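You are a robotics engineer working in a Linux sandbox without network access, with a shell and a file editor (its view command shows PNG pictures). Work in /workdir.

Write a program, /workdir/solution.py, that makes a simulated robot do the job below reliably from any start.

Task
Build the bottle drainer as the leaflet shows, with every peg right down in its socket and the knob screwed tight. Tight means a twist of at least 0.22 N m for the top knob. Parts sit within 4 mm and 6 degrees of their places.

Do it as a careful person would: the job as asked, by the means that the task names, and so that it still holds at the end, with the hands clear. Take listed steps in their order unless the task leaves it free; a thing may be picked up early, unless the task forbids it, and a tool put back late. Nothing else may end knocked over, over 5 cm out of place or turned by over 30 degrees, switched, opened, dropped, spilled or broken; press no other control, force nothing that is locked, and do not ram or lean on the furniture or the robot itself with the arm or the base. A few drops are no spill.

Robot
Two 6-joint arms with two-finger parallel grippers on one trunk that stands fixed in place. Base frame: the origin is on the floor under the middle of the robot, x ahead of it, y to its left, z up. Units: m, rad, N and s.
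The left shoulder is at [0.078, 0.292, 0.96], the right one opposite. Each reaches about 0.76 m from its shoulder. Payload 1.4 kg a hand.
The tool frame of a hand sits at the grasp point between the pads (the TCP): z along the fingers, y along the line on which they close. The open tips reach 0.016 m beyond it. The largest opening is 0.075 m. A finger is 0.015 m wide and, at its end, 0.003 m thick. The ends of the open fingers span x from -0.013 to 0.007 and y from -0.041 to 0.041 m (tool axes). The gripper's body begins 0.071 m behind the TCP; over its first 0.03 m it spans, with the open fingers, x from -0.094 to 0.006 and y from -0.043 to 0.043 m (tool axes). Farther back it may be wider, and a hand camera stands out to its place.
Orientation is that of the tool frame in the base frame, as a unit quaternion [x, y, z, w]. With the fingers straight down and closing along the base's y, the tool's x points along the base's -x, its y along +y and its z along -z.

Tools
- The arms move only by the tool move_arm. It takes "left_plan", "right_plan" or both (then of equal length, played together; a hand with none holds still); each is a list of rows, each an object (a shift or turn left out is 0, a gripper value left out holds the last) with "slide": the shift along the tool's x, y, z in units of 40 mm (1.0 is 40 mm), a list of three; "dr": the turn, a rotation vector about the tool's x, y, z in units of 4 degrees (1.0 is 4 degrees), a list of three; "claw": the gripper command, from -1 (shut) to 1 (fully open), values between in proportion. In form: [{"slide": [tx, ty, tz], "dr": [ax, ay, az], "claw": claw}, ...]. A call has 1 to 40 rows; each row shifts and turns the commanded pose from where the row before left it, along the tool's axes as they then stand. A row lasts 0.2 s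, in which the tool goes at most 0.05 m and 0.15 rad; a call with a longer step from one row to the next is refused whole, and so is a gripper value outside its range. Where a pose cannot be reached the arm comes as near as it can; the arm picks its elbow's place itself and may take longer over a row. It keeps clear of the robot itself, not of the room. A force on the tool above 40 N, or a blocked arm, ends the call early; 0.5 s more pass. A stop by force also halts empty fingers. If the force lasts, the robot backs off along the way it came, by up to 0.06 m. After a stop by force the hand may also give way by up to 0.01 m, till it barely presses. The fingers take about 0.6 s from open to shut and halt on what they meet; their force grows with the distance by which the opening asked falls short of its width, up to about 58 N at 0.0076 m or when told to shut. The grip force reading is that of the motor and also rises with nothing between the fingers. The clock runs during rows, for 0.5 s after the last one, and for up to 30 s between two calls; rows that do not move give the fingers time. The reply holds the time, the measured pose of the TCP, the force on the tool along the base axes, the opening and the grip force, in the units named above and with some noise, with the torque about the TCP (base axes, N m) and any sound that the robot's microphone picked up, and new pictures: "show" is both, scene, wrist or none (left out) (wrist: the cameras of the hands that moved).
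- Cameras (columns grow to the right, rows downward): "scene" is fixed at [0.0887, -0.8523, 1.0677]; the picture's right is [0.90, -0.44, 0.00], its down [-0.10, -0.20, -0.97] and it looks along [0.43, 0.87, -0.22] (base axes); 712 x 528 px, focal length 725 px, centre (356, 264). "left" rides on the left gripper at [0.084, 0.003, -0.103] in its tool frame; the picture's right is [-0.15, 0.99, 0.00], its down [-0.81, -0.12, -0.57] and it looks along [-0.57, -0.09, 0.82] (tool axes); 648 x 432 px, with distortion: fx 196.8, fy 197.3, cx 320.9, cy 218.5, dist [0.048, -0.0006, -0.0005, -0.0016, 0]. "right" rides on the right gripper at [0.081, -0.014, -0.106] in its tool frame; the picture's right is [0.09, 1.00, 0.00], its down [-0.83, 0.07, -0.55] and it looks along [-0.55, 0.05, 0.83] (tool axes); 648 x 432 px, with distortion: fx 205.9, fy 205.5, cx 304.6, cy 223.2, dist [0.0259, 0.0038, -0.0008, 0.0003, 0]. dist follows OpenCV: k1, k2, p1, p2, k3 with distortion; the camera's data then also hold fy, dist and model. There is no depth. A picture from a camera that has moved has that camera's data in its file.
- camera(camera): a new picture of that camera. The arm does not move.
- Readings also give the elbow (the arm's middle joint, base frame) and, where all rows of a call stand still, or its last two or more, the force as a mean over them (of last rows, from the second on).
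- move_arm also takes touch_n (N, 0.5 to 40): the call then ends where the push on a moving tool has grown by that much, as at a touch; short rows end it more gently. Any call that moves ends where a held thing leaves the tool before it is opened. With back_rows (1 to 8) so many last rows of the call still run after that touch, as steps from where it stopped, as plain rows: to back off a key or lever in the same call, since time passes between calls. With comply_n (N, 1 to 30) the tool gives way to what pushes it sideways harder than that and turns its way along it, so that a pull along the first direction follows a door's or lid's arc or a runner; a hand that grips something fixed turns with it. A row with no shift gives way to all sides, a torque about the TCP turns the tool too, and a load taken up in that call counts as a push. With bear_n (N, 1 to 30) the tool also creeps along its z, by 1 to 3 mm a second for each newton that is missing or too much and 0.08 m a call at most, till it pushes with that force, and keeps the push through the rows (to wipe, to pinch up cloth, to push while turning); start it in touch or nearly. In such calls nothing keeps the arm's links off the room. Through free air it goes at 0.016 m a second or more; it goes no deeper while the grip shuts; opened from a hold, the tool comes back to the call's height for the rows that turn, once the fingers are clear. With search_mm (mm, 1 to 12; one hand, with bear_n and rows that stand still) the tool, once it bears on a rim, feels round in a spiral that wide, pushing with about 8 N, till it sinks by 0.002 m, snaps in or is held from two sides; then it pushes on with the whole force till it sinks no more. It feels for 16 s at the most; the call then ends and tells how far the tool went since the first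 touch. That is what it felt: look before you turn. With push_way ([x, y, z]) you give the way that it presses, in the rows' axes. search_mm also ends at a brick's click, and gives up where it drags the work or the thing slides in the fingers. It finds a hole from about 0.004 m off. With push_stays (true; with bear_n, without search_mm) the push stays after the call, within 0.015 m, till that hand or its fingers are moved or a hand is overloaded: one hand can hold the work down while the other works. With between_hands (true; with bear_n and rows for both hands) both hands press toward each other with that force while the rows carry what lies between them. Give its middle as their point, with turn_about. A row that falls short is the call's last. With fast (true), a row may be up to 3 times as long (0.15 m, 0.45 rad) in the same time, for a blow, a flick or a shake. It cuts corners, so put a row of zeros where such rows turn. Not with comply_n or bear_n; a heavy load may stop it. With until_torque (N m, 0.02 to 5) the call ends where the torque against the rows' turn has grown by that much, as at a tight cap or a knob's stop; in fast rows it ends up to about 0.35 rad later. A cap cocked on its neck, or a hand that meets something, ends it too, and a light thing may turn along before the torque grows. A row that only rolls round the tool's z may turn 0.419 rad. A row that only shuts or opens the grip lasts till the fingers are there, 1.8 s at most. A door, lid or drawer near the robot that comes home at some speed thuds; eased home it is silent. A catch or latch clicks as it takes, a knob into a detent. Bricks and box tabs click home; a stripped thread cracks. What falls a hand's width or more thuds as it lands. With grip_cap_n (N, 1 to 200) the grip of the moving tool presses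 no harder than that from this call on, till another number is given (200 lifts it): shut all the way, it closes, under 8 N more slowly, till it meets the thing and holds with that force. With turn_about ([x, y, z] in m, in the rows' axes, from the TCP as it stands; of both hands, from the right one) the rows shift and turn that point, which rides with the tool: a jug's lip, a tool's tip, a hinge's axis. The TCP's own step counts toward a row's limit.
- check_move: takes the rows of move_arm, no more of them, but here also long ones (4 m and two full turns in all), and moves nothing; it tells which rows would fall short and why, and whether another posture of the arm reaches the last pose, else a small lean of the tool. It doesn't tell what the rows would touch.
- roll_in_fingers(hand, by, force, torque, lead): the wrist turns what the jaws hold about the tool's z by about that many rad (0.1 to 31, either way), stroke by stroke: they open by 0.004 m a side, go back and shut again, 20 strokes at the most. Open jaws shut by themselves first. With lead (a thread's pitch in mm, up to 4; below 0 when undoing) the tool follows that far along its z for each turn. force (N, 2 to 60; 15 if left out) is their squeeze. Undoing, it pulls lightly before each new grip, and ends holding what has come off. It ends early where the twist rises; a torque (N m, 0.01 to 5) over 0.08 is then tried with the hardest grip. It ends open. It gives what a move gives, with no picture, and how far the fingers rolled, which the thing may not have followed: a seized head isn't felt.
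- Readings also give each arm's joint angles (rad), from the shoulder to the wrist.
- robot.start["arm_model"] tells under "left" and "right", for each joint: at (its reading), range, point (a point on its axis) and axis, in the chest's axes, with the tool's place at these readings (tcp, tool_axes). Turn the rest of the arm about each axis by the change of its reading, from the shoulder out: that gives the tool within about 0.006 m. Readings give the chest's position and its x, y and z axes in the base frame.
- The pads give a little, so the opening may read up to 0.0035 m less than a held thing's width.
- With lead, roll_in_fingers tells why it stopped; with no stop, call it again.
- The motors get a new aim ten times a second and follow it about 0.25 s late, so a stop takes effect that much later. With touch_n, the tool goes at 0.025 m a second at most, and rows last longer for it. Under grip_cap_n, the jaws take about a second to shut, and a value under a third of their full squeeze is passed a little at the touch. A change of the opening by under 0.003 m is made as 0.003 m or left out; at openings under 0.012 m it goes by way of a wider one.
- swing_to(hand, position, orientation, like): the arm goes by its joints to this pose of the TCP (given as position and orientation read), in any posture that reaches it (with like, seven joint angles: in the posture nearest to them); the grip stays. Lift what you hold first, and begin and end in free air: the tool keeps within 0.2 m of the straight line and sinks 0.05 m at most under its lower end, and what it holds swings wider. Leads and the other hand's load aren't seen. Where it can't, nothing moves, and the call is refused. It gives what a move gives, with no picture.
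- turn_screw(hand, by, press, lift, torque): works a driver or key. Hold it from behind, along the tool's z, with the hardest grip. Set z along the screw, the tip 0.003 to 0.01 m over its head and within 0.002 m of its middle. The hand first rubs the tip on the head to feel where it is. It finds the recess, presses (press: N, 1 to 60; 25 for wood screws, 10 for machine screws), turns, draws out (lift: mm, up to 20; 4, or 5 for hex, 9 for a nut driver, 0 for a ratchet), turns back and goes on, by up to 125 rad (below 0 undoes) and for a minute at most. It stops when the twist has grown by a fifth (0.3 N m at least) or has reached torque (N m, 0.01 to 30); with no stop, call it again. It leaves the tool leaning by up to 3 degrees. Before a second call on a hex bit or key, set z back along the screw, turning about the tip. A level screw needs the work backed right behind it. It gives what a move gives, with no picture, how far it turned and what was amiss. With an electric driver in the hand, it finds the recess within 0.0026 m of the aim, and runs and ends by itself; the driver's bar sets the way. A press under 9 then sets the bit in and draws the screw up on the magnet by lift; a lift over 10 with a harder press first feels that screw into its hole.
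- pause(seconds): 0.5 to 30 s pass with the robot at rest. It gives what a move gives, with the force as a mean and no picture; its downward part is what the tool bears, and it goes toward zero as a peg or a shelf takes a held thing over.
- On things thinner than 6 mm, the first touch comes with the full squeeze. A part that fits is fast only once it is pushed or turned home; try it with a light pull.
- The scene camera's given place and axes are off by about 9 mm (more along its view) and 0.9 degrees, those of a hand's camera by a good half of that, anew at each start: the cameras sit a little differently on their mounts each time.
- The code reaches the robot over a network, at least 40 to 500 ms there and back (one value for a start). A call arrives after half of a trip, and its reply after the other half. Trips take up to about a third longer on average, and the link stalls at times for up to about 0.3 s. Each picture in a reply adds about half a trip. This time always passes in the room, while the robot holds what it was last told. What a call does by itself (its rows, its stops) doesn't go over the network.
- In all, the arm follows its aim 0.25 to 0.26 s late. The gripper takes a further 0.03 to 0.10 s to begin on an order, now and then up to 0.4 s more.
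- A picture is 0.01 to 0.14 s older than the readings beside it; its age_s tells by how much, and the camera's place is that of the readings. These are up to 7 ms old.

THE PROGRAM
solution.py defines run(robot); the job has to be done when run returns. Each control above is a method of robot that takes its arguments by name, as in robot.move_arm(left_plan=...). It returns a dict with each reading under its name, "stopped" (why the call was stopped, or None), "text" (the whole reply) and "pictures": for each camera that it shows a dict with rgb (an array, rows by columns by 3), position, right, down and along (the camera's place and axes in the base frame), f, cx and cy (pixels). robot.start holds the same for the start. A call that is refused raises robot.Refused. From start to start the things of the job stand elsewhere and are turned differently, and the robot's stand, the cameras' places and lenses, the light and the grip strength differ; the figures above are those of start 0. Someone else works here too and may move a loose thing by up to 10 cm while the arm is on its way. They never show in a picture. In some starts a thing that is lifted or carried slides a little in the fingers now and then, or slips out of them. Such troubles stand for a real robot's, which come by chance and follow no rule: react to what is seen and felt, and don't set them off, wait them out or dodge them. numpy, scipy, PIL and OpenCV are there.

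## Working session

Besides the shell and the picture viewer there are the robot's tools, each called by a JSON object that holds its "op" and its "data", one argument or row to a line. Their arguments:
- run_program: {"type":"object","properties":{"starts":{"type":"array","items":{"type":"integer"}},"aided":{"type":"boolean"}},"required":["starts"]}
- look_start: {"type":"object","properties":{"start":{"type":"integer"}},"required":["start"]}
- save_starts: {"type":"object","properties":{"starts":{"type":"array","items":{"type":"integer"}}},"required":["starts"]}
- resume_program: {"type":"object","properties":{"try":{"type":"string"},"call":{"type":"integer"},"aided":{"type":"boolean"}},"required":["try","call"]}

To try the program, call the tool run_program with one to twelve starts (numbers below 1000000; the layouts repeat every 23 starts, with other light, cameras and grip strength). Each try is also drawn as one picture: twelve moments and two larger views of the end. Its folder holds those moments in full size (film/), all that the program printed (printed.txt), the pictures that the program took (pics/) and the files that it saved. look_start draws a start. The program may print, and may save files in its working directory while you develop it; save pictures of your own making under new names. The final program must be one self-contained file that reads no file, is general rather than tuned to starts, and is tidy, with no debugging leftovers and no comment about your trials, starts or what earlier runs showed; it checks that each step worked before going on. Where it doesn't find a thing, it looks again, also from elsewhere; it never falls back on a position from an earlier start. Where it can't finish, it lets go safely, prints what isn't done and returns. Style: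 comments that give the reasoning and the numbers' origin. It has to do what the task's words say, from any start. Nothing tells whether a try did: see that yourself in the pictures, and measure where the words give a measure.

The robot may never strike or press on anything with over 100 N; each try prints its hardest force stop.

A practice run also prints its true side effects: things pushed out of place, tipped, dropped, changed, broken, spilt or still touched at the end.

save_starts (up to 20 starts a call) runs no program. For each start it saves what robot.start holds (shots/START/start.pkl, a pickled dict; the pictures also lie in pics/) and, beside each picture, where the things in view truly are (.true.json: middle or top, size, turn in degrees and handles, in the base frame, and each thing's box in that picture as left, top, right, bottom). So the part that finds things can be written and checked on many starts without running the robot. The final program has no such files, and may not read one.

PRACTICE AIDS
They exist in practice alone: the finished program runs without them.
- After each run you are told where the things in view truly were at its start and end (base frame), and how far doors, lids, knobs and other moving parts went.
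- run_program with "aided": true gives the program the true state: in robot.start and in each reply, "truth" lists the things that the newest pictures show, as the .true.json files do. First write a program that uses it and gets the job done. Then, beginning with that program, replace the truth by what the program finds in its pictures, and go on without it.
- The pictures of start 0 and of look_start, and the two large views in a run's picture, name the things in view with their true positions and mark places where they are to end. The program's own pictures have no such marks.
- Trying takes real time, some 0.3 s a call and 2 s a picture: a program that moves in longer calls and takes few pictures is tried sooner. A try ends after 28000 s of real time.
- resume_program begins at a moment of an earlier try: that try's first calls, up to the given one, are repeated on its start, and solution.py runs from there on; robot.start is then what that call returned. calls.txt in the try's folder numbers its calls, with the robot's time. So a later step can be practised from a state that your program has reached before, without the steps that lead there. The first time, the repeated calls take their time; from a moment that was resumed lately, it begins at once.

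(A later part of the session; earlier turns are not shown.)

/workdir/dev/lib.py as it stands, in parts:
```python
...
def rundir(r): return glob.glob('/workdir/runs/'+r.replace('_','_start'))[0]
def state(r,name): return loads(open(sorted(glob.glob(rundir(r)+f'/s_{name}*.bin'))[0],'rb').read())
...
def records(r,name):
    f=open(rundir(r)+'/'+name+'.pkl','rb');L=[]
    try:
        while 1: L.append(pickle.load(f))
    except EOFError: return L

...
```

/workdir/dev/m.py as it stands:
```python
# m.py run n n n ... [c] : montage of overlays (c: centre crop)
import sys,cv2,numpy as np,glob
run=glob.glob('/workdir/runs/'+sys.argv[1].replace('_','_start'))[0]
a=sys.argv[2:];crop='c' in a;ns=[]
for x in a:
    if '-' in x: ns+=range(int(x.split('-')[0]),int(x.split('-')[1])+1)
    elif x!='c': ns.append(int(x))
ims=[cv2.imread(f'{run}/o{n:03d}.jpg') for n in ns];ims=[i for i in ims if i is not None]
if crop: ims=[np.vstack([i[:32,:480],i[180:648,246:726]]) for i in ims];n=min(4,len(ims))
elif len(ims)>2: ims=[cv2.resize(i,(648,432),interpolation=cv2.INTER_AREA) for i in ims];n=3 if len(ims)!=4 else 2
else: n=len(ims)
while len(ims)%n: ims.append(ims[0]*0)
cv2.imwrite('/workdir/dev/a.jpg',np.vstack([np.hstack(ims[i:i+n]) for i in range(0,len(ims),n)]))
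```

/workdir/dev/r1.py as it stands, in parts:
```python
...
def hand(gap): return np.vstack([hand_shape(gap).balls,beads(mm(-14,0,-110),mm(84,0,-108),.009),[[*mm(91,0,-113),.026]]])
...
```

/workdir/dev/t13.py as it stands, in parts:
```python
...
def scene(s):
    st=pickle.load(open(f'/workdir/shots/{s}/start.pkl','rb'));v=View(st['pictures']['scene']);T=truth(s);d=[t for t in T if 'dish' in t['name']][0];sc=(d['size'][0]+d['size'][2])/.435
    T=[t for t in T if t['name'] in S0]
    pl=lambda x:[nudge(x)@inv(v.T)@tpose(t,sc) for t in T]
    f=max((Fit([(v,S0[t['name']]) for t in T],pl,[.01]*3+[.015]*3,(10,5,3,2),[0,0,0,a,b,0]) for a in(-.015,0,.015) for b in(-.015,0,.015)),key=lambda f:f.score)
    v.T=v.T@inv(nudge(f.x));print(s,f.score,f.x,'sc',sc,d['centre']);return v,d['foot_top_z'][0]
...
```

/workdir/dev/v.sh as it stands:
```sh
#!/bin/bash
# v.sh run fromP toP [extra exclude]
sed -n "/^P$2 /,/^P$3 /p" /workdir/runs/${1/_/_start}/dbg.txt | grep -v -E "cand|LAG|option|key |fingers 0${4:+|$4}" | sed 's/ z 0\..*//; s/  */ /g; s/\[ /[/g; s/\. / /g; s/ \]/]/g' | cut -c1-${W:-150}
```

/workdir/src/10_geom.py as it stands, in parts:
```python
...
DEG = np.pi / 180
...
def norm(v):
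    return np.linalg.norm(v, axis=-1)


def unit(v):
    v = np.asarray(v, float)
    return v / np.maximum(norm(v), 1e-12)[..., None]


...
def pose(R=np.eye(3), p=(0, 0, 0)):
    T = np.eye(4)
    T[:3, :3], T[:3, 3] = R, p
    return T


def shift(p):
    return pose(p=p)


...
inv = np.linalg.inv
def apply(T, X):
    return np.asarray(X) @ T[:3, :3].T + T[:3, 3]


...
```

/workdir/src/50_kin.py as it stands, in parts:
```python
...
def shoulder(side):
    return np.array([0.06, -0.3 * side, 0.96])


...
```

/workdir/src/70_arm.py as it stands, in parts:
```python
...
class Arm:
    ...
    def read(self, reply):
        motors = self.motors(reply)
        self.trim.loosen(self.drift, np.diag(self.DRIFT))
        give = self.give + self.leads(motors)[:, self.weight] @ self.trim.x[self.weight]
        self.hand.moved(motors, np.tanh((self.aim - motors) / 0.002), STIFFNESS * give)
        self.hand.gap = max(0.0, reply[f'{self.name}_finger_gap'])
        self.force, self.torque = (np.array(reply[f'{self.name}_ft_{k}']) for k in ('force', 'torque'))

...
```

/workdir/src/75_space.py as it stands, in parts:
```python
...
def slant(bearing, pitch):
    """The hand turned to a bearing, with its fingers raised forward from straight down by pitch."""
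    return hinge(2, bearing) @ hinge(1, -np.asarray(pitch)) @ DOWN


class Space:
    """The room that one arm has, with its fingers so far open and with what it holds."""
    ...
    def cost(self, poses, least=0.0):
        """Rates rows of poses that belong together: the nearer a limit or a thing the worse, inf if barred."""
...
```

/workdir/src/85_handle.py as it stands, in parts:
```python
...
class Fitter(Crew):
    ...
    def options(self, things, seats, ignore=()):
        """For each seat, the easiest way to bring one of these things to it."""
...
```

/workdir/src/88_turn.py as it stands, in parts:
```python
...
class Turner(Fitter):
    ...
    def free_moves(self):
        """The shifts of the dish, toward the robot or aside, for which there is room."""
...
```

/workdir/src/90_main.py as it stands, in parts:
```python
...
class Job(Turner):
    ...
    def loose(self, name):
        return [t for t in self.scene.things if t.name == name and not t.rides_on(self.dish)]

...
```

```bash
cd /workdir && W=125 dev/v.sh 025_10 142 161 "truth|likeli|near|at 30|at 10|at grasp|second try 1 False|costs" | sed 's/dis 0.*red [0-9./]*//; s/spa [0-9./]* //; s/kno [0-9./]* //; s/rac [0-9./]* //g' | head -120
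```

```text
P142 c546 t1080 right confirm<grasp<take [0.1 0.6 -0] dis 0.85/60 rac 0.89/207
P143 c548 t1083 right confirm<close_in<grasp [0.1 -0.2 0.3] dis 0.76/46 rac 0.88/292
 shut 0.0126 0.0138
P144 c551 t1087 right watch<take<fetch [-0.2 0 -0.2] dis 0.84/60 peg 0.87/73
 in hand [44.1 0.6 94.1] [-0.417 -0.007 -0.909] x [-0.2 0.6 0.5 -6.4 -6.2 3] gap 0.0126
 second try 1 True [59.313 0.828] [46.263 0.59]
P145 c553 t1094 right watch<enter<fill [0.1 0.2 -0.1]  rac 0.76
 in hand [44.5 -0.8 96.6] [-0.515 0.003 -0.857] x [0.1 -0.8 2.9 8.6 103.8 9.9] gap 0.0122
 tip 0.0
P146 c555 t1097 right watch<enter<fill [-0.5 0.4 -0.2]  rac 0.7
 in hand [44.5 -0.5 97.4] [-0.544 0.003 -0.839] x [0.2 -0.5 3.7 4.4 138.6 2.3] gap 0.0122
 in [-1.5 0.4 -1.8] [0.2 -0.2 -0] [0 0.2 0.7]
 in [-0.4 -0.4 -4.2] [-0.1 0.1 -0.1] [-0.3 0.3 0.3]
 in [-0.1 -0.1 -4.8] [0 -0.1 0] [-0.2 0.7 1.4]
 in [-0.7 -1.1 -6.7] [0 0.2 0.1] [-0.1 -0.1 1.4]
 push 4 [-1.6 -1.1 -9.5] 29.7 [-1.3 -1.4 4.7]
 push 7 [-2.1 -1.9 -13] 29.7 [-0.1 -0.6 5.5]
 push 10 [-2 -0.7 -15.4] 29.7 [-0.9 -0.5 12.5]
 push 13 [-2.7 -1 -15.5] 29.7 [0.2 -0.3 15.9]
 push 16 [-3.5 -1.2 -15.4] 29.7 [-0.2 -0.5 20]
 push 19 [-2.9 -0.4 -16.8] 29.7 [0.2 -1.8 22.3]
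 push 22 [-0.3 1.6 -20.5] 29.7 [-0.5 -2.8 22.9]
 push 25 [-0.8 1.3 -21] 29.7 [-0.6 -1.1 26.6]
P147 c574 t1125 right release<fill<persist [-0.2 0.3 -0]  rac 0
 proud 11.9 0.73 95 0.5
P148 c577 t1132 right look_at<settle<fill [-0 -0.3 -0.2]  rac 0
 proud 4.1 0.28 63 1.5
P149 c580 t1146 left look_at<settle<fill [-0.4 0 -0.1]  rac 0.6
 proud 2.4 0.22 34 2.8
 second try 19 False [255.091 0.638] [278.132 0.689]
P150 c583 t1160 right look_at<settle<fill [0.3 -0.6 -0.4]  peg 0.91/16 peg 
 proud 2.9 0.14 88 1.2
TROUBLE fit peg 2 in the red hub the peg is not in its seat P 150 c 583 settle<fill<persist
P151 c585 t1167 right confirm<grasp<take [-0.2 0.6 -0.4] dis 0.80/44 rac 0.91/156
P152 c587 t1169 right confirm<close_in<grasp [-0.2 0 -0.1] rac 0.87/213
 shut 0.0126 0.0138
P153 c590 t1174 right watch<take<fetch [-0.2 0.2 -0.1] dis 0.80/40 peg 0.87/68
 in hand [36.8 -0.4 99.9] [-0.346 0.002 -0.938] x [0.5 -0.4 -0.1 2.2 4.4 -0.7] gap 0.0126
P154 c592 t1182 right watch<enter<fill [-0.3 -0.1 -0.2]  rac 0.
 in hand [36.4 -0.4 99.9] [-0.343 0.002 -0.939] x [0.1 -0.4 -0.1 2.2 0.8 -0.6] gap 0.0126
 tip 11.6
P155 c594 t1185 right watch<enter<fill [-0.2 0.3 -0.1]  rac 0.7
 in hand [56.8 -1.7 89.7] [-0.537 0.013 -0.844] x [1.1 -1.3 -0.9 9.4 14.4 -5.8] gap 0.0126
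 in [-0.1 0.6 -3.2] [-0 -0.2 -0.2] [-0.7 -1.3 0.4]
 in [-0.3 0.8 -4.1] [0 -0.2 -0] [0.7 1.4 0.6]
 in [-0.6 0.7 -4.5] [0 -0.2 0] [0.3 1.3 0.8]
 in [-1.1 -1.1 -6.4] [0.2 0.3 -0.1] [-1.6 1 1.6]
 push 4 [3.2 3 -16.9] 29.7 [-0.1 -2.2 1.3]
 push 4 [3.6 1.6 -23.3] 29.7 [-0.2 -1.7 1.7]
 push 4 [4 0.2 -30] 29.7 [0 -1.6 0.6]
 push 4 [6.5 -0.7 -35.8] 29.7 [0.1 -1.4 2.8]
 push 4 [7.4 -2 -38.7] 29.7 [0.3 -0.6 5.7]
TROUBLE fit peg 2 in the red hub the peg has missed its socket P 155 c 607 press_home<fill<persist
P156 c610 t1213 right watch<enter<fill [-0.3 0.3 -0.1]  rac 0.7
 in hand [55.3 -1.7 90.6] [-0.523 0.013 -0.852] x [-0.4 -1.3 0 9.4 -1.7 -5.9] gap 0.0126
 tip 4.0
 second try 1 True [45.547 0.476] [44.138 0.476]
P157 c612 t1216 right watch<enter<fill [0.1 -0.2 0.1]  rac 0.73
 in hand [59.1 -1.5 89] [-0.491 0.012 -0.871] x [-2.4 0.3 2.5 0.3 -107.4 3] gap 0.0126
 in [0.2 1.4 -3] [0.1 -0.3 0.2] [0.6 -0.3 0.1]
 in [0.6 0.5 -4.3] [-0.2 -0.1 0.1] [-0.4 0.2 0.5]
 in [1.1 0.3 -5.8] [-0.1 0 0.4] [-0.6 1.2 0.7]
 in [-0.5 0.6 -7.3] [0.1 -0 0] [-0.3 -0.1 1.1]
 push 4 [5.1 7.1 -19.1] 29.7 [-0.5 -0.3 1.8]
 push 4 [9.3 6 -29.6] 29.7 [0.1 0.1 0.4]
 push 4 [7.1 4.8 -35.9] 29.7 [0.6 -1.1 0.8]
 push 4 [8 4.2 -38.9] 29.7 [2.1 2 5.7]
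TROUBLE fit peg 2 in the red hub the peg has missed its socket P 157 c 623 press_home<fill<persist
P158 c626 t1247 right watch<enter<set_down [-0.3 0 -0.1] peg 0.53/91
 in hand [59.6 -2.6 90.1] [-0.53 0.021 -0.848] x [-1.9 -0.8 3.6 12.5 -62 5.4] gap 0.0126
P159 c628 t1250 right watch<enter<set_down [-0.2 -0.3 0] peg 0.55/88
 in hand [56.3 -2.8 92.8] [-0.507 0.023 -0.862] x [-5.2 -1 6.3 13.7 -88.6 3.6] gap 0.0126
 in [0.9 0.2 -1.5] [-0.2 0 -0.1] [-0.1 0.4 0.7]
 in [0.4 -0.1 -3.3] [-0.2 -0 -0.1] [-0.1 -0.3 1.1]
 in [0.8 0.1 -4.6] [-0.2 -0.1 -0.1] [-0.2 -0.2 1.3]
 in [0.6 0.1 -7.6] [-0.1 -0.1 -0.1] [0.5 -0.9 1]
 lowered [-4.4 1.5 -8.1] 24.4 [-1.6 0.5 7.7]
 second try 19 False [56.942 0.876] [64.667 0.949]
P160 c638 t1262 right release<set_down<fill [0.1 0 0.1] rac 0.47/152
 proud 9.7 0.18 97 0.7
TROUBLE fit peg 2 in the red hub the peg couldn't be fitted as it sat in the fingers P 160 c 639 fill<persist
P161 c641 t1269 right confirm<grasp<take [-0.1 0 -0.1] dis 0.79/40 rac 0.54/153
```

```bash
cd /workdir/dev && python m.py 025_10 144-149
```

```text
(no output)
```

View /workdir/dev/a.jpg

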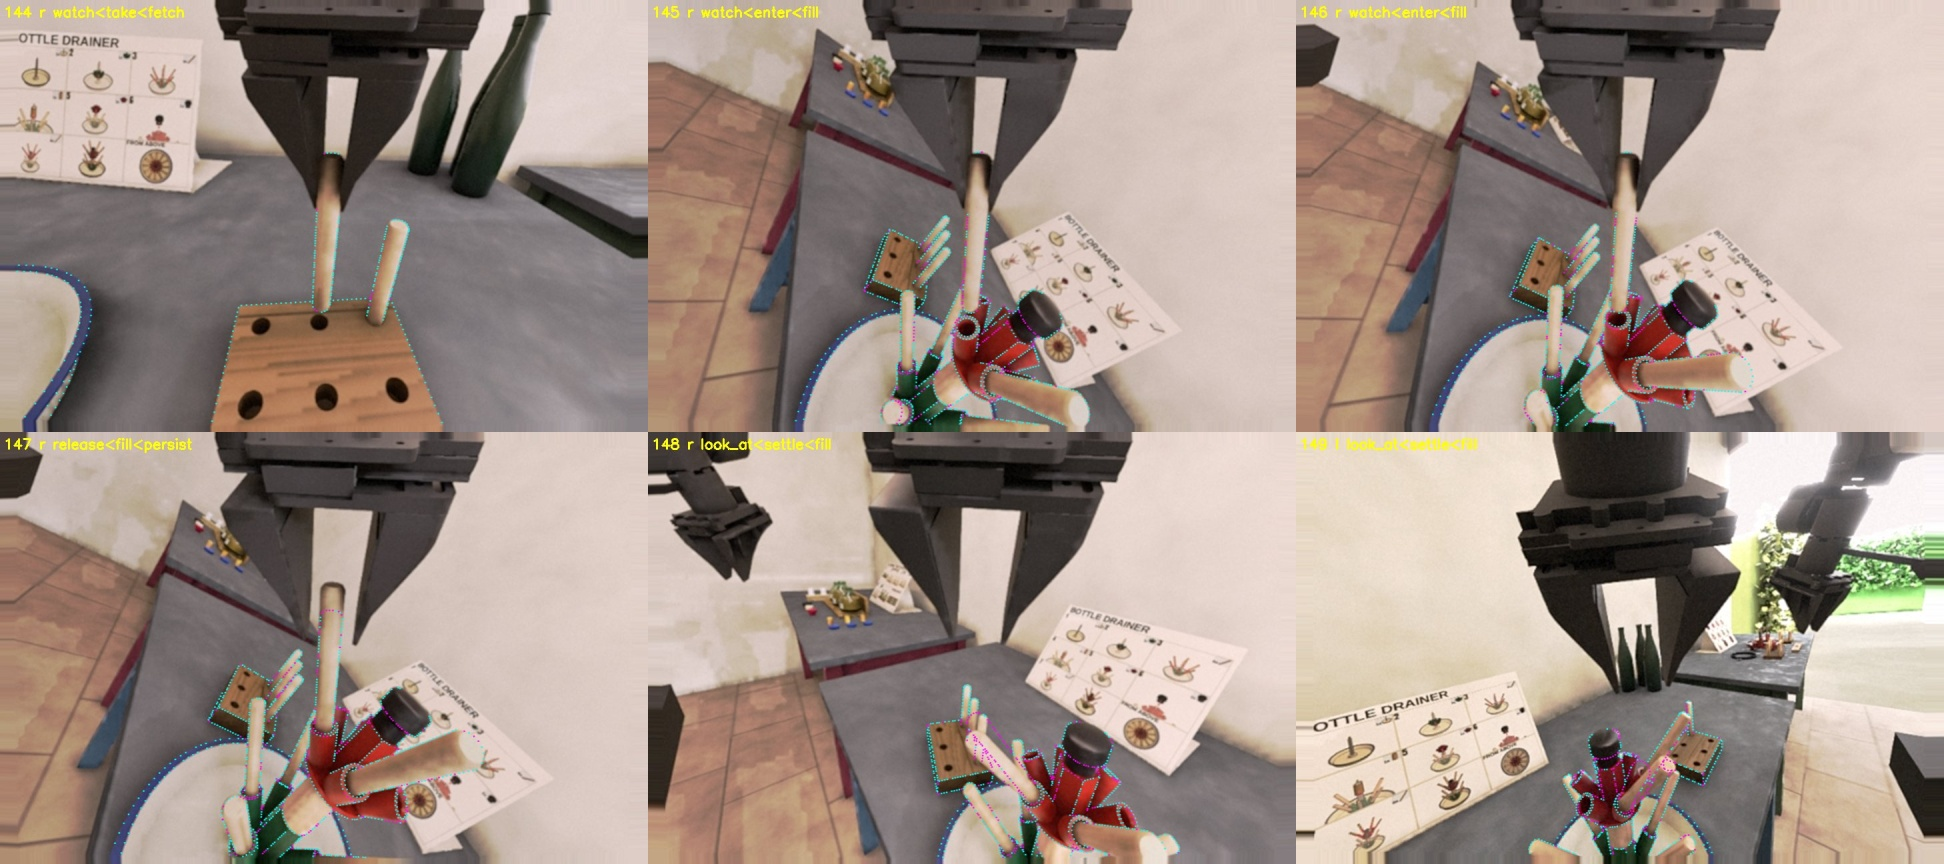

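```bash
cd /workdir/dev && cat > t22.py <<'E'
from lib import *
import re
def heldinfo(r):
    C=records(r,'calls');V={v['n']:v for v in records(r,'views')}
    L=open(rundir(r)+'/dbg.txt').read().split('\n');out=[]
    for i,l in enumerate(L):
        if l.startswith('   in hand'):
            w=L[i-1].split();P=int(w[0][1:]);c=int(w[1][1:]);arm=w[3]
            nums=[float(x) for x in re.findall(r'-?\d+\.\d*',l)]
            out.append((P,c,arm,w[4],np.array(nums[:3]),np.array(nums[3:6]),nums[-1]))
    return C,V,out
if __name__=='__main__':
  r=sys.argv[1];C,V,H=heldinfo(r)
  st=state(r,'')
  for P,c,arm,who,p,a,gap in H:
    if not int(sys.argv[2])<=P<=int(sys.argv[3]): continue
    x=C[c-1][1];tcp=np.array(x[arm+'_position'])
    T=[t for t in C[c][1]['truth']];t=min(T,key=lambda t:norm(t['centre']-tcp))
    job=state(r,sorted(f.split('/')[-1][2:5] for f in glob.glob(rundir(r)+'/s_*.bin') if int(f.split('/')[-1][2:5])<=c)[-1])
    A=[k for k in job.arms if k.name==arm][0];Hd=V[P]['T']@inv(A.camera.pose())@A.hand.pose()
    sc=job.table.scale
    print(P,c,t['name'],'true mid in hand',(apply(inv(Hd),np.array(t['centre']))*1e3).round(1),'est',(p+a*57.5*sc).round(1),'tilt',t.get('tilt'),'est',round(np.arccos((Hd[:3,:3]@a)[2])/DEG,1),gap,x[arm+'_grip_force'], 'pivot',round(np.arctan2(-a[0],-a[2])/DEG,1))
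E
python t22.py 025_10 144 159; python - <<'E'
import pickle
from lib import *
C=records('025_10','calls')
for c in (551,553,555,560,564,568,572,574,577,583):
    T=[t for t in C[c][1]['truth'] if t['name']=='drainer peg' and t['centre'][2]>.93 and t['centre'][1]>-.1];print(c,[(t['centre'],t.get('tilt'),t['yaw']) for t in T])
E
```

```text
144 551 drainer peg true mid in hand [19.2 -0.8 39.7] est [18.7  0.2 38.7] tilt 0 est nan 0.0126 50.9 pivot 24.6
145 553 drainer peg true mid in hand [19.5  1.2 39.8] est [13.1 -0.6 44.4] tilt 35 est 34.0 0.0122 51.5 pivot 31.0
146 555 drainer peg true mid in hand [20.   1.1 38.9] est [11.3 -0.3 46.3] tilt 36 est 34.0 0.0122 51.1 pivot 33.0
153 590 drainer peg true mid in hand [16.7 -1.  43.5] est [15.7 -0.3 42.7] tilt 0 est 1.2 0.0126 50.6 pivot 20.2
154 592 drainer peg true mid in hand [17.1  0.8 42.6] est [15.5 -0.3 42.7] tilt 36 est 35.6 0.0126 50.5 pivot 20.1
155 594 drainer peg true mid in hand [15.7  0.7 42.3] est [24.1 -0.9 38.3] tilt 35 est 33.7 0.0126 50.6 pivot 32.5
156 610 drainer peg true mid in hand [15.1  0.8 41.3] est [23.4 -0.9 38.7] tilt 39 est 34.7 0.0126 51.3 pivot 31.5
157 612 drainer peg true mid in hand [15.6  0.6 41.5] est [29.2 -0.8 35.9] tilt 39 est 35.3 0.0126 52.1 pivot 29.4
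158 626 drainer peg true mid in hand [13.9 -0.8 40.6] est [27.3 -1.3 38.4] tilt 11 est 1.4 0.0126 52.0 pivot 32.0
159 628 drainer peg true mid in hand [13.9 -1.6 40.7] est [25.4 -1.4 40.3] tilt 13 est 0.8 0.0126 50.0 pivot 30.5
551 []
553 [([0.376, -0.049, 0.977], 35, 79.0)]
555 [([0.379, -0.058, 0.963], 36, 83.0)]
560 [([0.385, -0.064, 0.953], 37, 83.0)]
564 [([0.389, -0.064, 0.946], 37, 84.0)]
568 [([0.392, -0.065, 0.941], 38, 84.0)]
572 [([0.393, -0.065, 0.941], 38, 83.0)]
574 [([0.393, -0.065, 0.941], 38, 84.0)]
577 [([0.393, -0.065, 0.941], 38, 84.0)]
583 [([0.393, -0.065, 0.941], 38, 84.0)]/workdir/dev/t22.py:22: RuntimeWarning: invalid value encountered in arccos
  print(P,c,t['name'],'true mid in hand',(apply(inv(Hd),np.array(t['centre']))*1e3).round(1),'est',(p+a*57.5*sc).round(1),'tilt',t.get('tilt'),'est',round(np.arccos((Hd[:3,:3]@a)[2])/DEG,1),gap,x[arm+'_grip_force'], 'pivot',round(np.arctan2(-a[0],-a[2])/DEG,1))
```

```bash
cd /workdir/dev && cat > t23.py <<'E'
from t22 import *
# changes of the finger gap and of the in-hand estimate between the first looks of each carry
for d in sorted(glob.glob('/workdir/runs/02[45]_*')):
    r=d.split('/')[-1].replace('start','');C,V,H=heldinfo(r);o=[]
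    for a,b in zip(H,H[1:]):
        if 'take' in b[3] or b[1]-a[1]>4: continue
        ang=np.arccos(np.clip(unit(a[5])@unit(b[5]),-1,1))/DEG
        if abs(a[6]-b[6])>.00025 or ang>2.5 or norm(a[4]-b[4])>2.5: o.append('P%d g%.1f>%.1f %.1f° %.1fmm'%(b[0],a[6]*1e3,b[6]*1e3,ang,norm(a[4]-b[4])))
    print(r,'; '.join(o))
E
python t23.py; W=160 ./v.sh 025_2 76 84 "truth|likeli|near|second try 1 False"; python m.py 025_2 77-82
```

```text
024_0 
024_1 P84 g12.0>12.0 4.9° 8.6mm; P98 g12.2>12.2 8.4° 14.6mm; P114 g12.0>12.0 11.1° 20.0mm; P116 g12.0>12.0 9.3° 16.5mm
024_10 
024_16 P89 g11.5>11.5 7.0° 11.8mm; P92 g11.5>11.5 5.2° 8.7mm; P121 g11.5>11.5 12.3° 20.6mm; P144 g33.9>33.6 1.1° 0.4mm; P145 g33.6>33.9 0.4° 0.0mm
024_21 P99 g32.8>32.8 8.9° 3.6mm
024_6 P65 g11.8>11.5 0.4° 0.6mm; P149 g11.8>11.5 0.2° 0.4mm
024_7 P89 g11.9>12.1 11.5° 20.6mm; P95 g11.9>12.1 8.1° 14.7mm; P121 g36.1>36.1 12.3° 5.7mm; P130 g36.1>36.1 11.4° 4.6mm; P137 g35.9>35.9 12.2° 4.4mm
024_8 P107 g12.5>12.5 3.0° 5.6mm; P114 g12.5>12.5 11.2° 20.3mm; P123 g12.5>12.5 12.1° 21.6mm; P142 g12.5>12.5 2.2° 4.0mm
025_10 P145 g12.6>12.2 6.4° 2.9mm; P155 g12.6>12.6 12.4° 22.8mm; P157 g12.6>12.6 2.1° 4.1mm; P159 g12.6>12.6 1.5° 4.3mm
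025_11 P67 g11.9>11.5 0.4° 0.7mm; P159 g11.5>11.5 3.2° 5.5mm
025_12 
025_13 P53 g12.4>12.4 1.3° 2.5mm; P161 g12.2>11.9 0.3° 0.8mm
025_14 P165 g10.8>11.1 0.2° 0.5mm
025_2 P58 g12.5>12.5 1.9° 3.7mm; P159 g12.5>12.5 1.8° 3.4mm
025_3 P152 g11.4>11.4 1.6° 2.6mm
025_4 P26 g26.3>26.6 0.0° 0.1mm; P66 g11.5>11.2 0.2° 0.1mm; P130 g11.2>10.9 0.1° 0.2mm; P142 g11.2>11.5 0.8° 1.4mm
025_5 P98 g34.4>34.4 2.9° 1.6mm; P174 g11.8>11.8 2.0° 3.5mm
025_9 P151 g10.9>10.9 2.3° 3.6mm
P76 c294 t629 left confirm<grasp<take [-0.3 0.4 0.1] dis 0.62/397 gre 0.56/208 red 0.72/321 spa 0.76/34 peg 0.55/81 peg 0.96/7
P77 c296 t632 left confirm<close_in<grasp [-0.3 -0.2 0.3] dis 0.63/372 gre 0.65/216 red 0.70/294 spa 0.80/37 peg 0.80/46 peg 0.75/22 peg 0.66/6
 at grasp [4.1 -3.2 1.3]
P78 c299 t635 left confirm<close_in<grasp [-0 0.1 0] dis 0.64/373 gre 0.67/219 red 0.71/301 spa 0.77/33 peg 0.76/52 peg 0.75/26 peg 0.97/9
 at grasp [-2 0.8 0.8]
 shut 0.0299 0.0303
 >> move_arm 301 ['stopped in row 9 (left hand): the held thing left the tool; the commanded pose is now the measured one']
TROUBLE fit the red hub the left arm stopped short (stopped in row 9 (left hand): the held thing left the tool; the commanded pose is now the measured one) P 78
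 found red hub [0.664 0.175] 0.64
P79 c305 t646 left look_at<seek<fetch [0.1 -0.1 -0.1] dis 0.80/38 red 0.64/253 kno 0.77/49 rac 0.84/396
 costs [np.float64(0.5)] ('left', 55)
P80 c307 t651 left confirm<grasp<take [0 -0.3 -0] dis 0.62/164 gre 0.68/83 red 0.71/342 peg 0.68/78
P81 c309 t654 left confirm<close_in<grasp [-0.2 -0.1 -0] dis 0.61/190 gre 0.69/110 red 0.71/293 peg 0.70/58 peg 0.80/35
 at grasp [4.3 -1 0.4]
P82 c312 t657 left confirm<close_in<grasp [-0.2 -0.2 0.1] dis 0.64/188 gre 0.70/108 red 0.72/299 peg 0.69/59 peg 0.77/37
 at grasp [1 -0.6 0.3]
 shut 0.0299 0.0303
P83 c315 t662 left watch<take<fetch [-0 -0.3 -0] dis 0.64/175 gre 0.70/93 red 0.71/297 peg 0.74/82
 in hand [41 0.1 29.4] [-0.818 -0.001 -0.575] x [0.1 0.1 -0.1 1.5 1.5 2.4] gap 0.0299
P84 c317 t666 left watch<enter<fill [-0.2 0.1 -0] dis 0.70/95 red 0.71/297 peg 0.92/17 peg 0.85/20
```

View /workdir/dev/a.jpg

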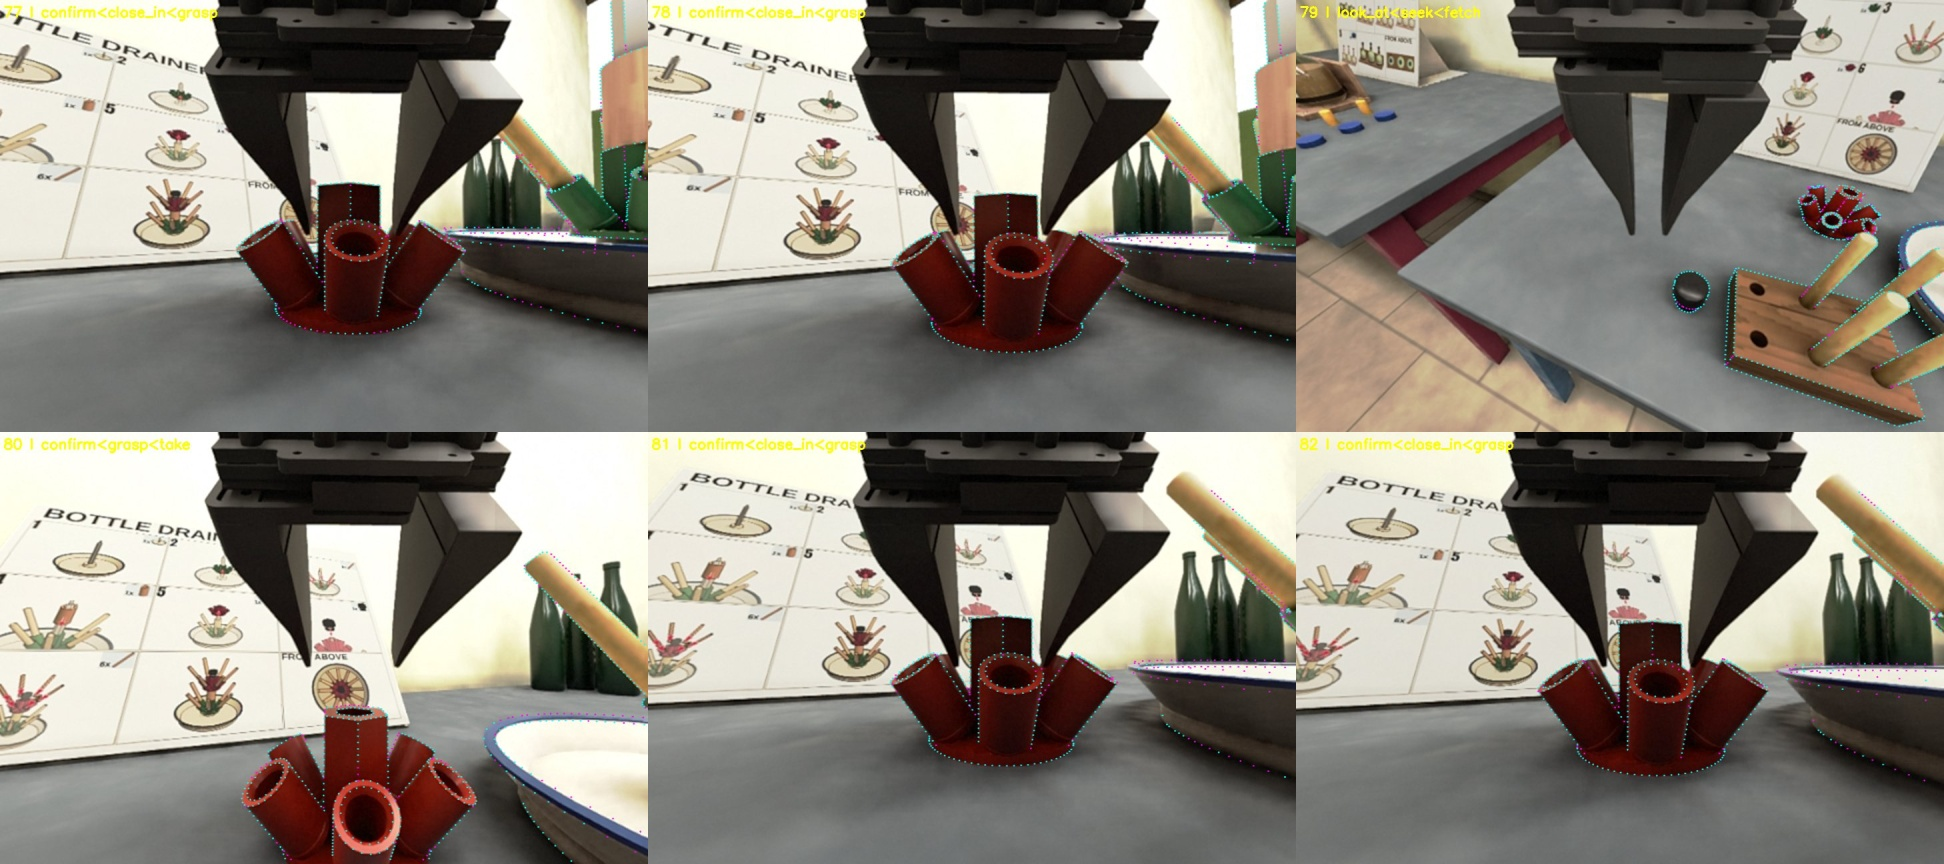

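```bash
cd /workdir/dev && W=150 ./v.sh 025_10 94 98 "likeli|second try 1 False" ; python t22.py 025_10 95 97 2>/dev/null; python - <<'E'
from lib import *
C=records('025_10','calls')
for c in range(362,385,2):
    print(c,[(t['name'][:3],t['centre'],t.get('tilt'),t['yaw']) for t in C[c][1]['truth'] if t['name'] in('red hub','drip dish')])
E
grep -E "swing plan|costs|turned" ../runs/025_start10/dbg.txt | sed -n 14,32p | sed 's/np.float64//g; s/  */ /g'
```

```text
P94 c354 t679 right confirm<close_in<grasp [-0.2 0.2 0.2] red 0.67/272 rac 0.87/76
 at grasp [-1 -1.2 -0.1]
 shut 0.0324 0.0297
P95 c357 t683 right watch<take<fetch [-0.2 0.3 -0] red 0.58/269 rac 0.83/70
 in hand [45.6 0 33.5] [-0.873 -0.002 -0.488] x [0.2 0 -0.2 -206.2 7.3 -113.8] gap 0.0324
P96 c359 t691 right watch<enter<fill [-0.8 -0.7 -0] dis 0.77/136 red 0.72/266 kno 0.89/4 rac 0.70/139 peg 0.97/32 peg 0.95/35
 in hand [45.5 0.1 33.7] [-0.872 -0.003 -0.49] x [0.1 0.1 0 -213.1 5.5 -117.1] gap 0.0324
 at 30 [0.6 1.5 30.4]
P97 c361 t694 right watch<enter<fill [-0.5 -0.3 -0.1] dis 0.77/211 red 0.71/266 spa 0.59/19 kno 0.61/22 rac 0.72/162 peg 0.87/44 peg 0.95/51 peg 0.80/
 in hand [45.5 0.1 33.8] [-0.872 -0.003 -0.49] x [0.1 0.1 0.1 -215.1 5 -118.6] gap 0.0324
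 at 10 [-0.3 2 9.4]
 near [0 0.5 7.4]
 near [0.8 0.2 5.8]
 near [0.3 0.2 2.3]
 in [0.3 1.2 -0.8] [0.2 -0.2 -0] [0.9 0 -0.2]
 in [0 0.5 -3.4] [0.2 -0.1 -0] [0.7 0.7 -0.2]
 in [0 -0.2 -4.9] [0.2 -0.1 -0.1] [-0.4 0.5 -0.9]
 in [-0.3 1 -7.2] [0.2 -0.1 0] [-0.3 -0.8 -1.2]
 in [2.7 -1.3 -21.4] [-0.3 -1.2 0.5] [-2.3 -2.2 1.4]
 in [-1 1.4 -15.9] [-0.3 0.2 0.7] [1.5 -0.1 -4.9]
 in [0.3 -0.8 -20] [0.1 -0.8 -0.2] [-4.7 -1.1 5.8]
 in [-1 -0.3 -12.2] [0.1 0.1 0] [-1.3 -0.1 -3.4]
 in [1.9 0.2 -20.5] [-0.1 -1.3 3.9] [-3.8 0.3 4.6]
 in [-1.3 2 -12.2] [-0.1 -0.1 0.6] [-1.2 -0.4 -4.1]
 in [1.1 1.2 -20] [0.2 -1.2 -3.8] [-2.4 -0.4 3.6]
 in [-1.1 -0.4 -11.9] [0 0.1 -0.3] [-0.8 -0.2 -3.2]
 in [2.5 0.8 -21.4] [0.1 -1 7.7] [-3 -0.1 4.9]
 in [-0.9 1.1 -16.6] [-0.4 0.3 0.4] [0.6 -0.3 -2.5]
 in [1.1 0.2 -19.7] [0.3 -1.5 -7.9] [-2.8 -1.7 0.2]
 in [-0.7 -1.8 -11.5] [-0.3 0 -0.2] [-0.2 0.9 -3.8]
 in [0.3 -0.6 -29] [-0 -0.6 12.8] [0 0 -2.1]
 lowered [12.1 6.6 -31.7] 66.7 [-11.3 -5.4 9.1]
P98 c384 t743 right release<fill<<lambda> [-0.1 0.2 0] dis 0.75/515 red 0.69/308 spa 0.85/24 rac 0.68/142 peg 0.71/42 peg 0.74/21 peg 0.91/65 peg 0.96
95 357 red hub true mid in hand [20.8  2.5 22.4] est [-7.6 -0.1  3.8] tilt 1 est nan 0.0324 50.5 pivot 60.8
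96 359 red hub true mid in hand [22.2  1.5 21.2] est [-7.6 -0.1  3.8] tilt 1 est nan 0.0324 50.7 pivot 60.7
97 361 red hub true mid in hand [22.   0.7 21.7] est [-7.6 -0.1  3.9] tilt 0 est nan 0.0324 50.9 pivot 60.7
362 [('dri', [0.461, -0.113, 0.826], 0, 54.0), ('red', [0.462, -0.112, 0.97], 0, 53.0)]
364 [('dri', [0.461, -0.113, 0.826], 0, 54.0), ('red', [0.462, -0.112, 0.965], 0, 53.0)]
366 [('dri', [0.461, -0.113, 0.826], 0, 54.0), ('red', [0.462, -0.112, 0.959], 0, 53.0)]
368 [('dri', [0.461, -0.113, 0.826], 0, 54.0), ('red', [0.462, -0.112, 0.956], 0, 53.0)]
370 [('dri', [0.461, -0.114, 0.826], 0, 54.0), ('red', [0.463, -0.111, 0.946], 4, 39.0)]
372 [('dri', [0.461, -0.114, 0.826], 0, 54.0), ('red', [0.462, -0.112, 0.95], 5, 39.0)]
374 [('dri', [0.461, -0.114, 0.826], 0, 54.0), ('red', [0.462, -0.111, 0.951], 6, 39.0)]
376 [('dri', [0.461, -0.114, 0.826], 0, 54.0), ('red', [0.461, -0.112, 0.951], 7, 39.0)]
378 [('dri', [0.46, -0.114, 0.826], 0, 53.0), ('red', [0.462, -0.112, 0.946], 7, 40.0)]
380 [('dri', [0.46, -0.114, 0.826], 0, 53.0), ('red', [0.461, -0.113, 0.951], 7, 40.0)]
382 [('dri', [0.467, -0.11, 0.826], 0, 52.0), ('red', [0.47, -0.109, 0.932], 7, 52.0)]
384 [('dri', [0.467, -0.11, 0.826], 0, 52.0), ('red', [0.467, -0.11, 0.896], 0, 52.0)]
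 costs [(0.8)] ('left', 50)
 costs [(3.4)] ('right', 60)
 swing plan dish 0 [ 0. -0.02 0. ] left 0.1 1 45
 turned 0 [ 0.459 -0.093]
 costs [(3.4)] ('right', 60)
 swing plan dish 0 [ 0. -0.02 0. ] left 0.1 1 45
 turned 0 [ 0.46 -0.112]
 costs [(3.5)] ('right', 60)
 swing plan dish 0 [ 0. -0.02 0. ] left 0.2 1 45
 turned 0 [ 0.461 -0.131]
 costs [(3.6)] ('right', 60)
 swing plan dish 0 [0. 0.02 0. ] left 0.2 1 45
 turned 0 [ 0.461 -0.112]
 costs [(3.6)] ('right', 60)
 costs [(8.9)] ('right', 55)
 swing plan knob -120 [0. 0. 0.] right 1.3 1 45
 turned 0 [ 0.466 -0.109]
 turned 0 [ 0.466 -0.109]
 turned 0 [ 0.466 -0.109]
```

```bash
cd /workdir/dev && cat > t24.py <<'E'
from lib import *
import os
fs=sorted(os.path.basename(f)[2:5] for f in glob.glob(rundir('025_10')+'/s_*.bin'));print(fs)
c=state('025_10',fs[7]);S=c.sockets[c.scene.green];free=[s for s in S if not s.part]
t=time.time();o=c.options(c.loose('peg'),free);print(time.time()-t,[round(x.cost,1) for x in o])
t=time.time();o=c.options([c.scene.red],[c.stack[c.scene.red]]);print(time.time()-t,[round(x.cost,1) for x in o], len(list(c.free_moves())))
for arm in c.arms:
  sp=Space(c.scene,arm,0.013,alone=True)
  for x in (.3,.36,.42):
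    for z in(.9,.98,1.06,1.14):
      P=np.array([x,0,z]);b=np.arctan2(*(P-shoulder(arm.side))[1::-1])
      print(arm.name,x,z,sp.cost((shift(P)@slant(b,np.arange(10,90,10)*DEG))[:,None],.018).round(1))
  break
E
OMP_NUM_THREADS=1 python t24.py; sed -n 30,104p ../src/10_geom.py | grep -E "^def|\"\"\""; grep -E "^def|^class|    def |\"\"\"" ../src/20_shape.py
```

```text
['000', '004', '026', '028', '063', '092', '124', '163', '195', '227', '271', '276', '298', '385', '405', '513', '544', '583', '607', '623', '639', '641', '643', '645', '647']
1.2918245792388916 [np.float64(1.0), np.float64(0.5), np.float64(2.1)]
0.15754914283752441 [np.float64(3.3)] 4
left 0.3 0.9 [0.  0.  0.  0.  0.  0.  0.1 0.2]
left 0.3 0.98 [0.2 0.  0.  0.  0.  0.  0.  0.1]
left 0.3 1.06 [inf 0.4 0.  0.  0.  0.  0.  0. ]
left 0.3 1.14 [inf inf inf 0.1 0.  0.  0.  0. ]
left 0.36 0.9 [0.  0.  0.  0.  0.  0.  0.  0.1]
left 0.36 0.98 [0.6 0.  0.  0.  0.  0.  0.  0. ]
left 0.36 1.06 [inf 1.9 0.1 0.  0.  0.  0.  0. ]
left 0.36 1.14 [inf inf inf 0.3 0.  0.  0.  0. ]
left 0.42 0.9 [inf inf inf inf inf inf inf 0.2]
left 0.42 0.98 [inf 0.2 0.  0.  0.  0.  0.  0. ]
left 0.42 1.06 [inf inf 0.6 0.  0.  0.  0.  0. ]
left 0.42 1.14 [inf inf inf 6.7 0.1 0.  0.  0. ]
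    """Rotation matrix of a rotation vector."""
def rotvec(R):
    """Rotation vector of a rotation matrix (OpenCV's own rounds tiny turns to zero)."""
def swing(a, b):
    """The smallest rotation that takes direction a to direction b."""
def pose(R=np.eye(3), p=(0, 0, 0)):
def shift(p):
def turn(v):
def nudge(v):
    """Pose from a shift and a rotation vector."""
def zoom(s):
def apply(T, X):
def skew(v):
def adjoint(T):
    """Takes a twist (shift, then turn) in the axes of T to one about the base's origin."""
def rigid(T):
    """The pose without its scale."""
def angle(a, b):
def heading(T):
    """How far a pose is turned about z."""
def wrap(value, period):
def beads(a, b, r, least=0.0):
    """A row of overlapping balls from a to b."""
class Shape:
    """A rigid body: convex solids (they hide and collide) and points along the edges it shows."""
    def __init__(self, spacing=2.5 * MM):
    def solid(self, corners):
    def rod(self, r, z0, z1, T=np.eye(4), sides=12, r1=None):
    def box(self, low, high, T=np.eye(4)):
    def beads(self, a, b, r, least=0.0):
    def ring(n, phase=0.0):
    def steps(self, length):
    def add(self, T, X, t, n1, n2, tag):
    def line(self, a, b, n1, n2, T=np.eye(4), tag=0):
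    def lathe(self, profile, T=np.eye(4), sides=0, tag=0):
        """Edges of a turned (or many-sided) body; the (r, z) profile has the body on its left."""
        def lift(rz, radial):
    def torus(self, radius, z, r):
    def edges(self, eye):
        """Points, tangents, outward directions, tags, and which of them face an eye at this place."""
    def placed(self, T, grow=0.0):
        """Planes and bounding balls of the solids at pose T (which may hold a scale)."""
def merge(solids):
def hidden(X, solids):
    """Which points have a solid between them and the origin."""
```

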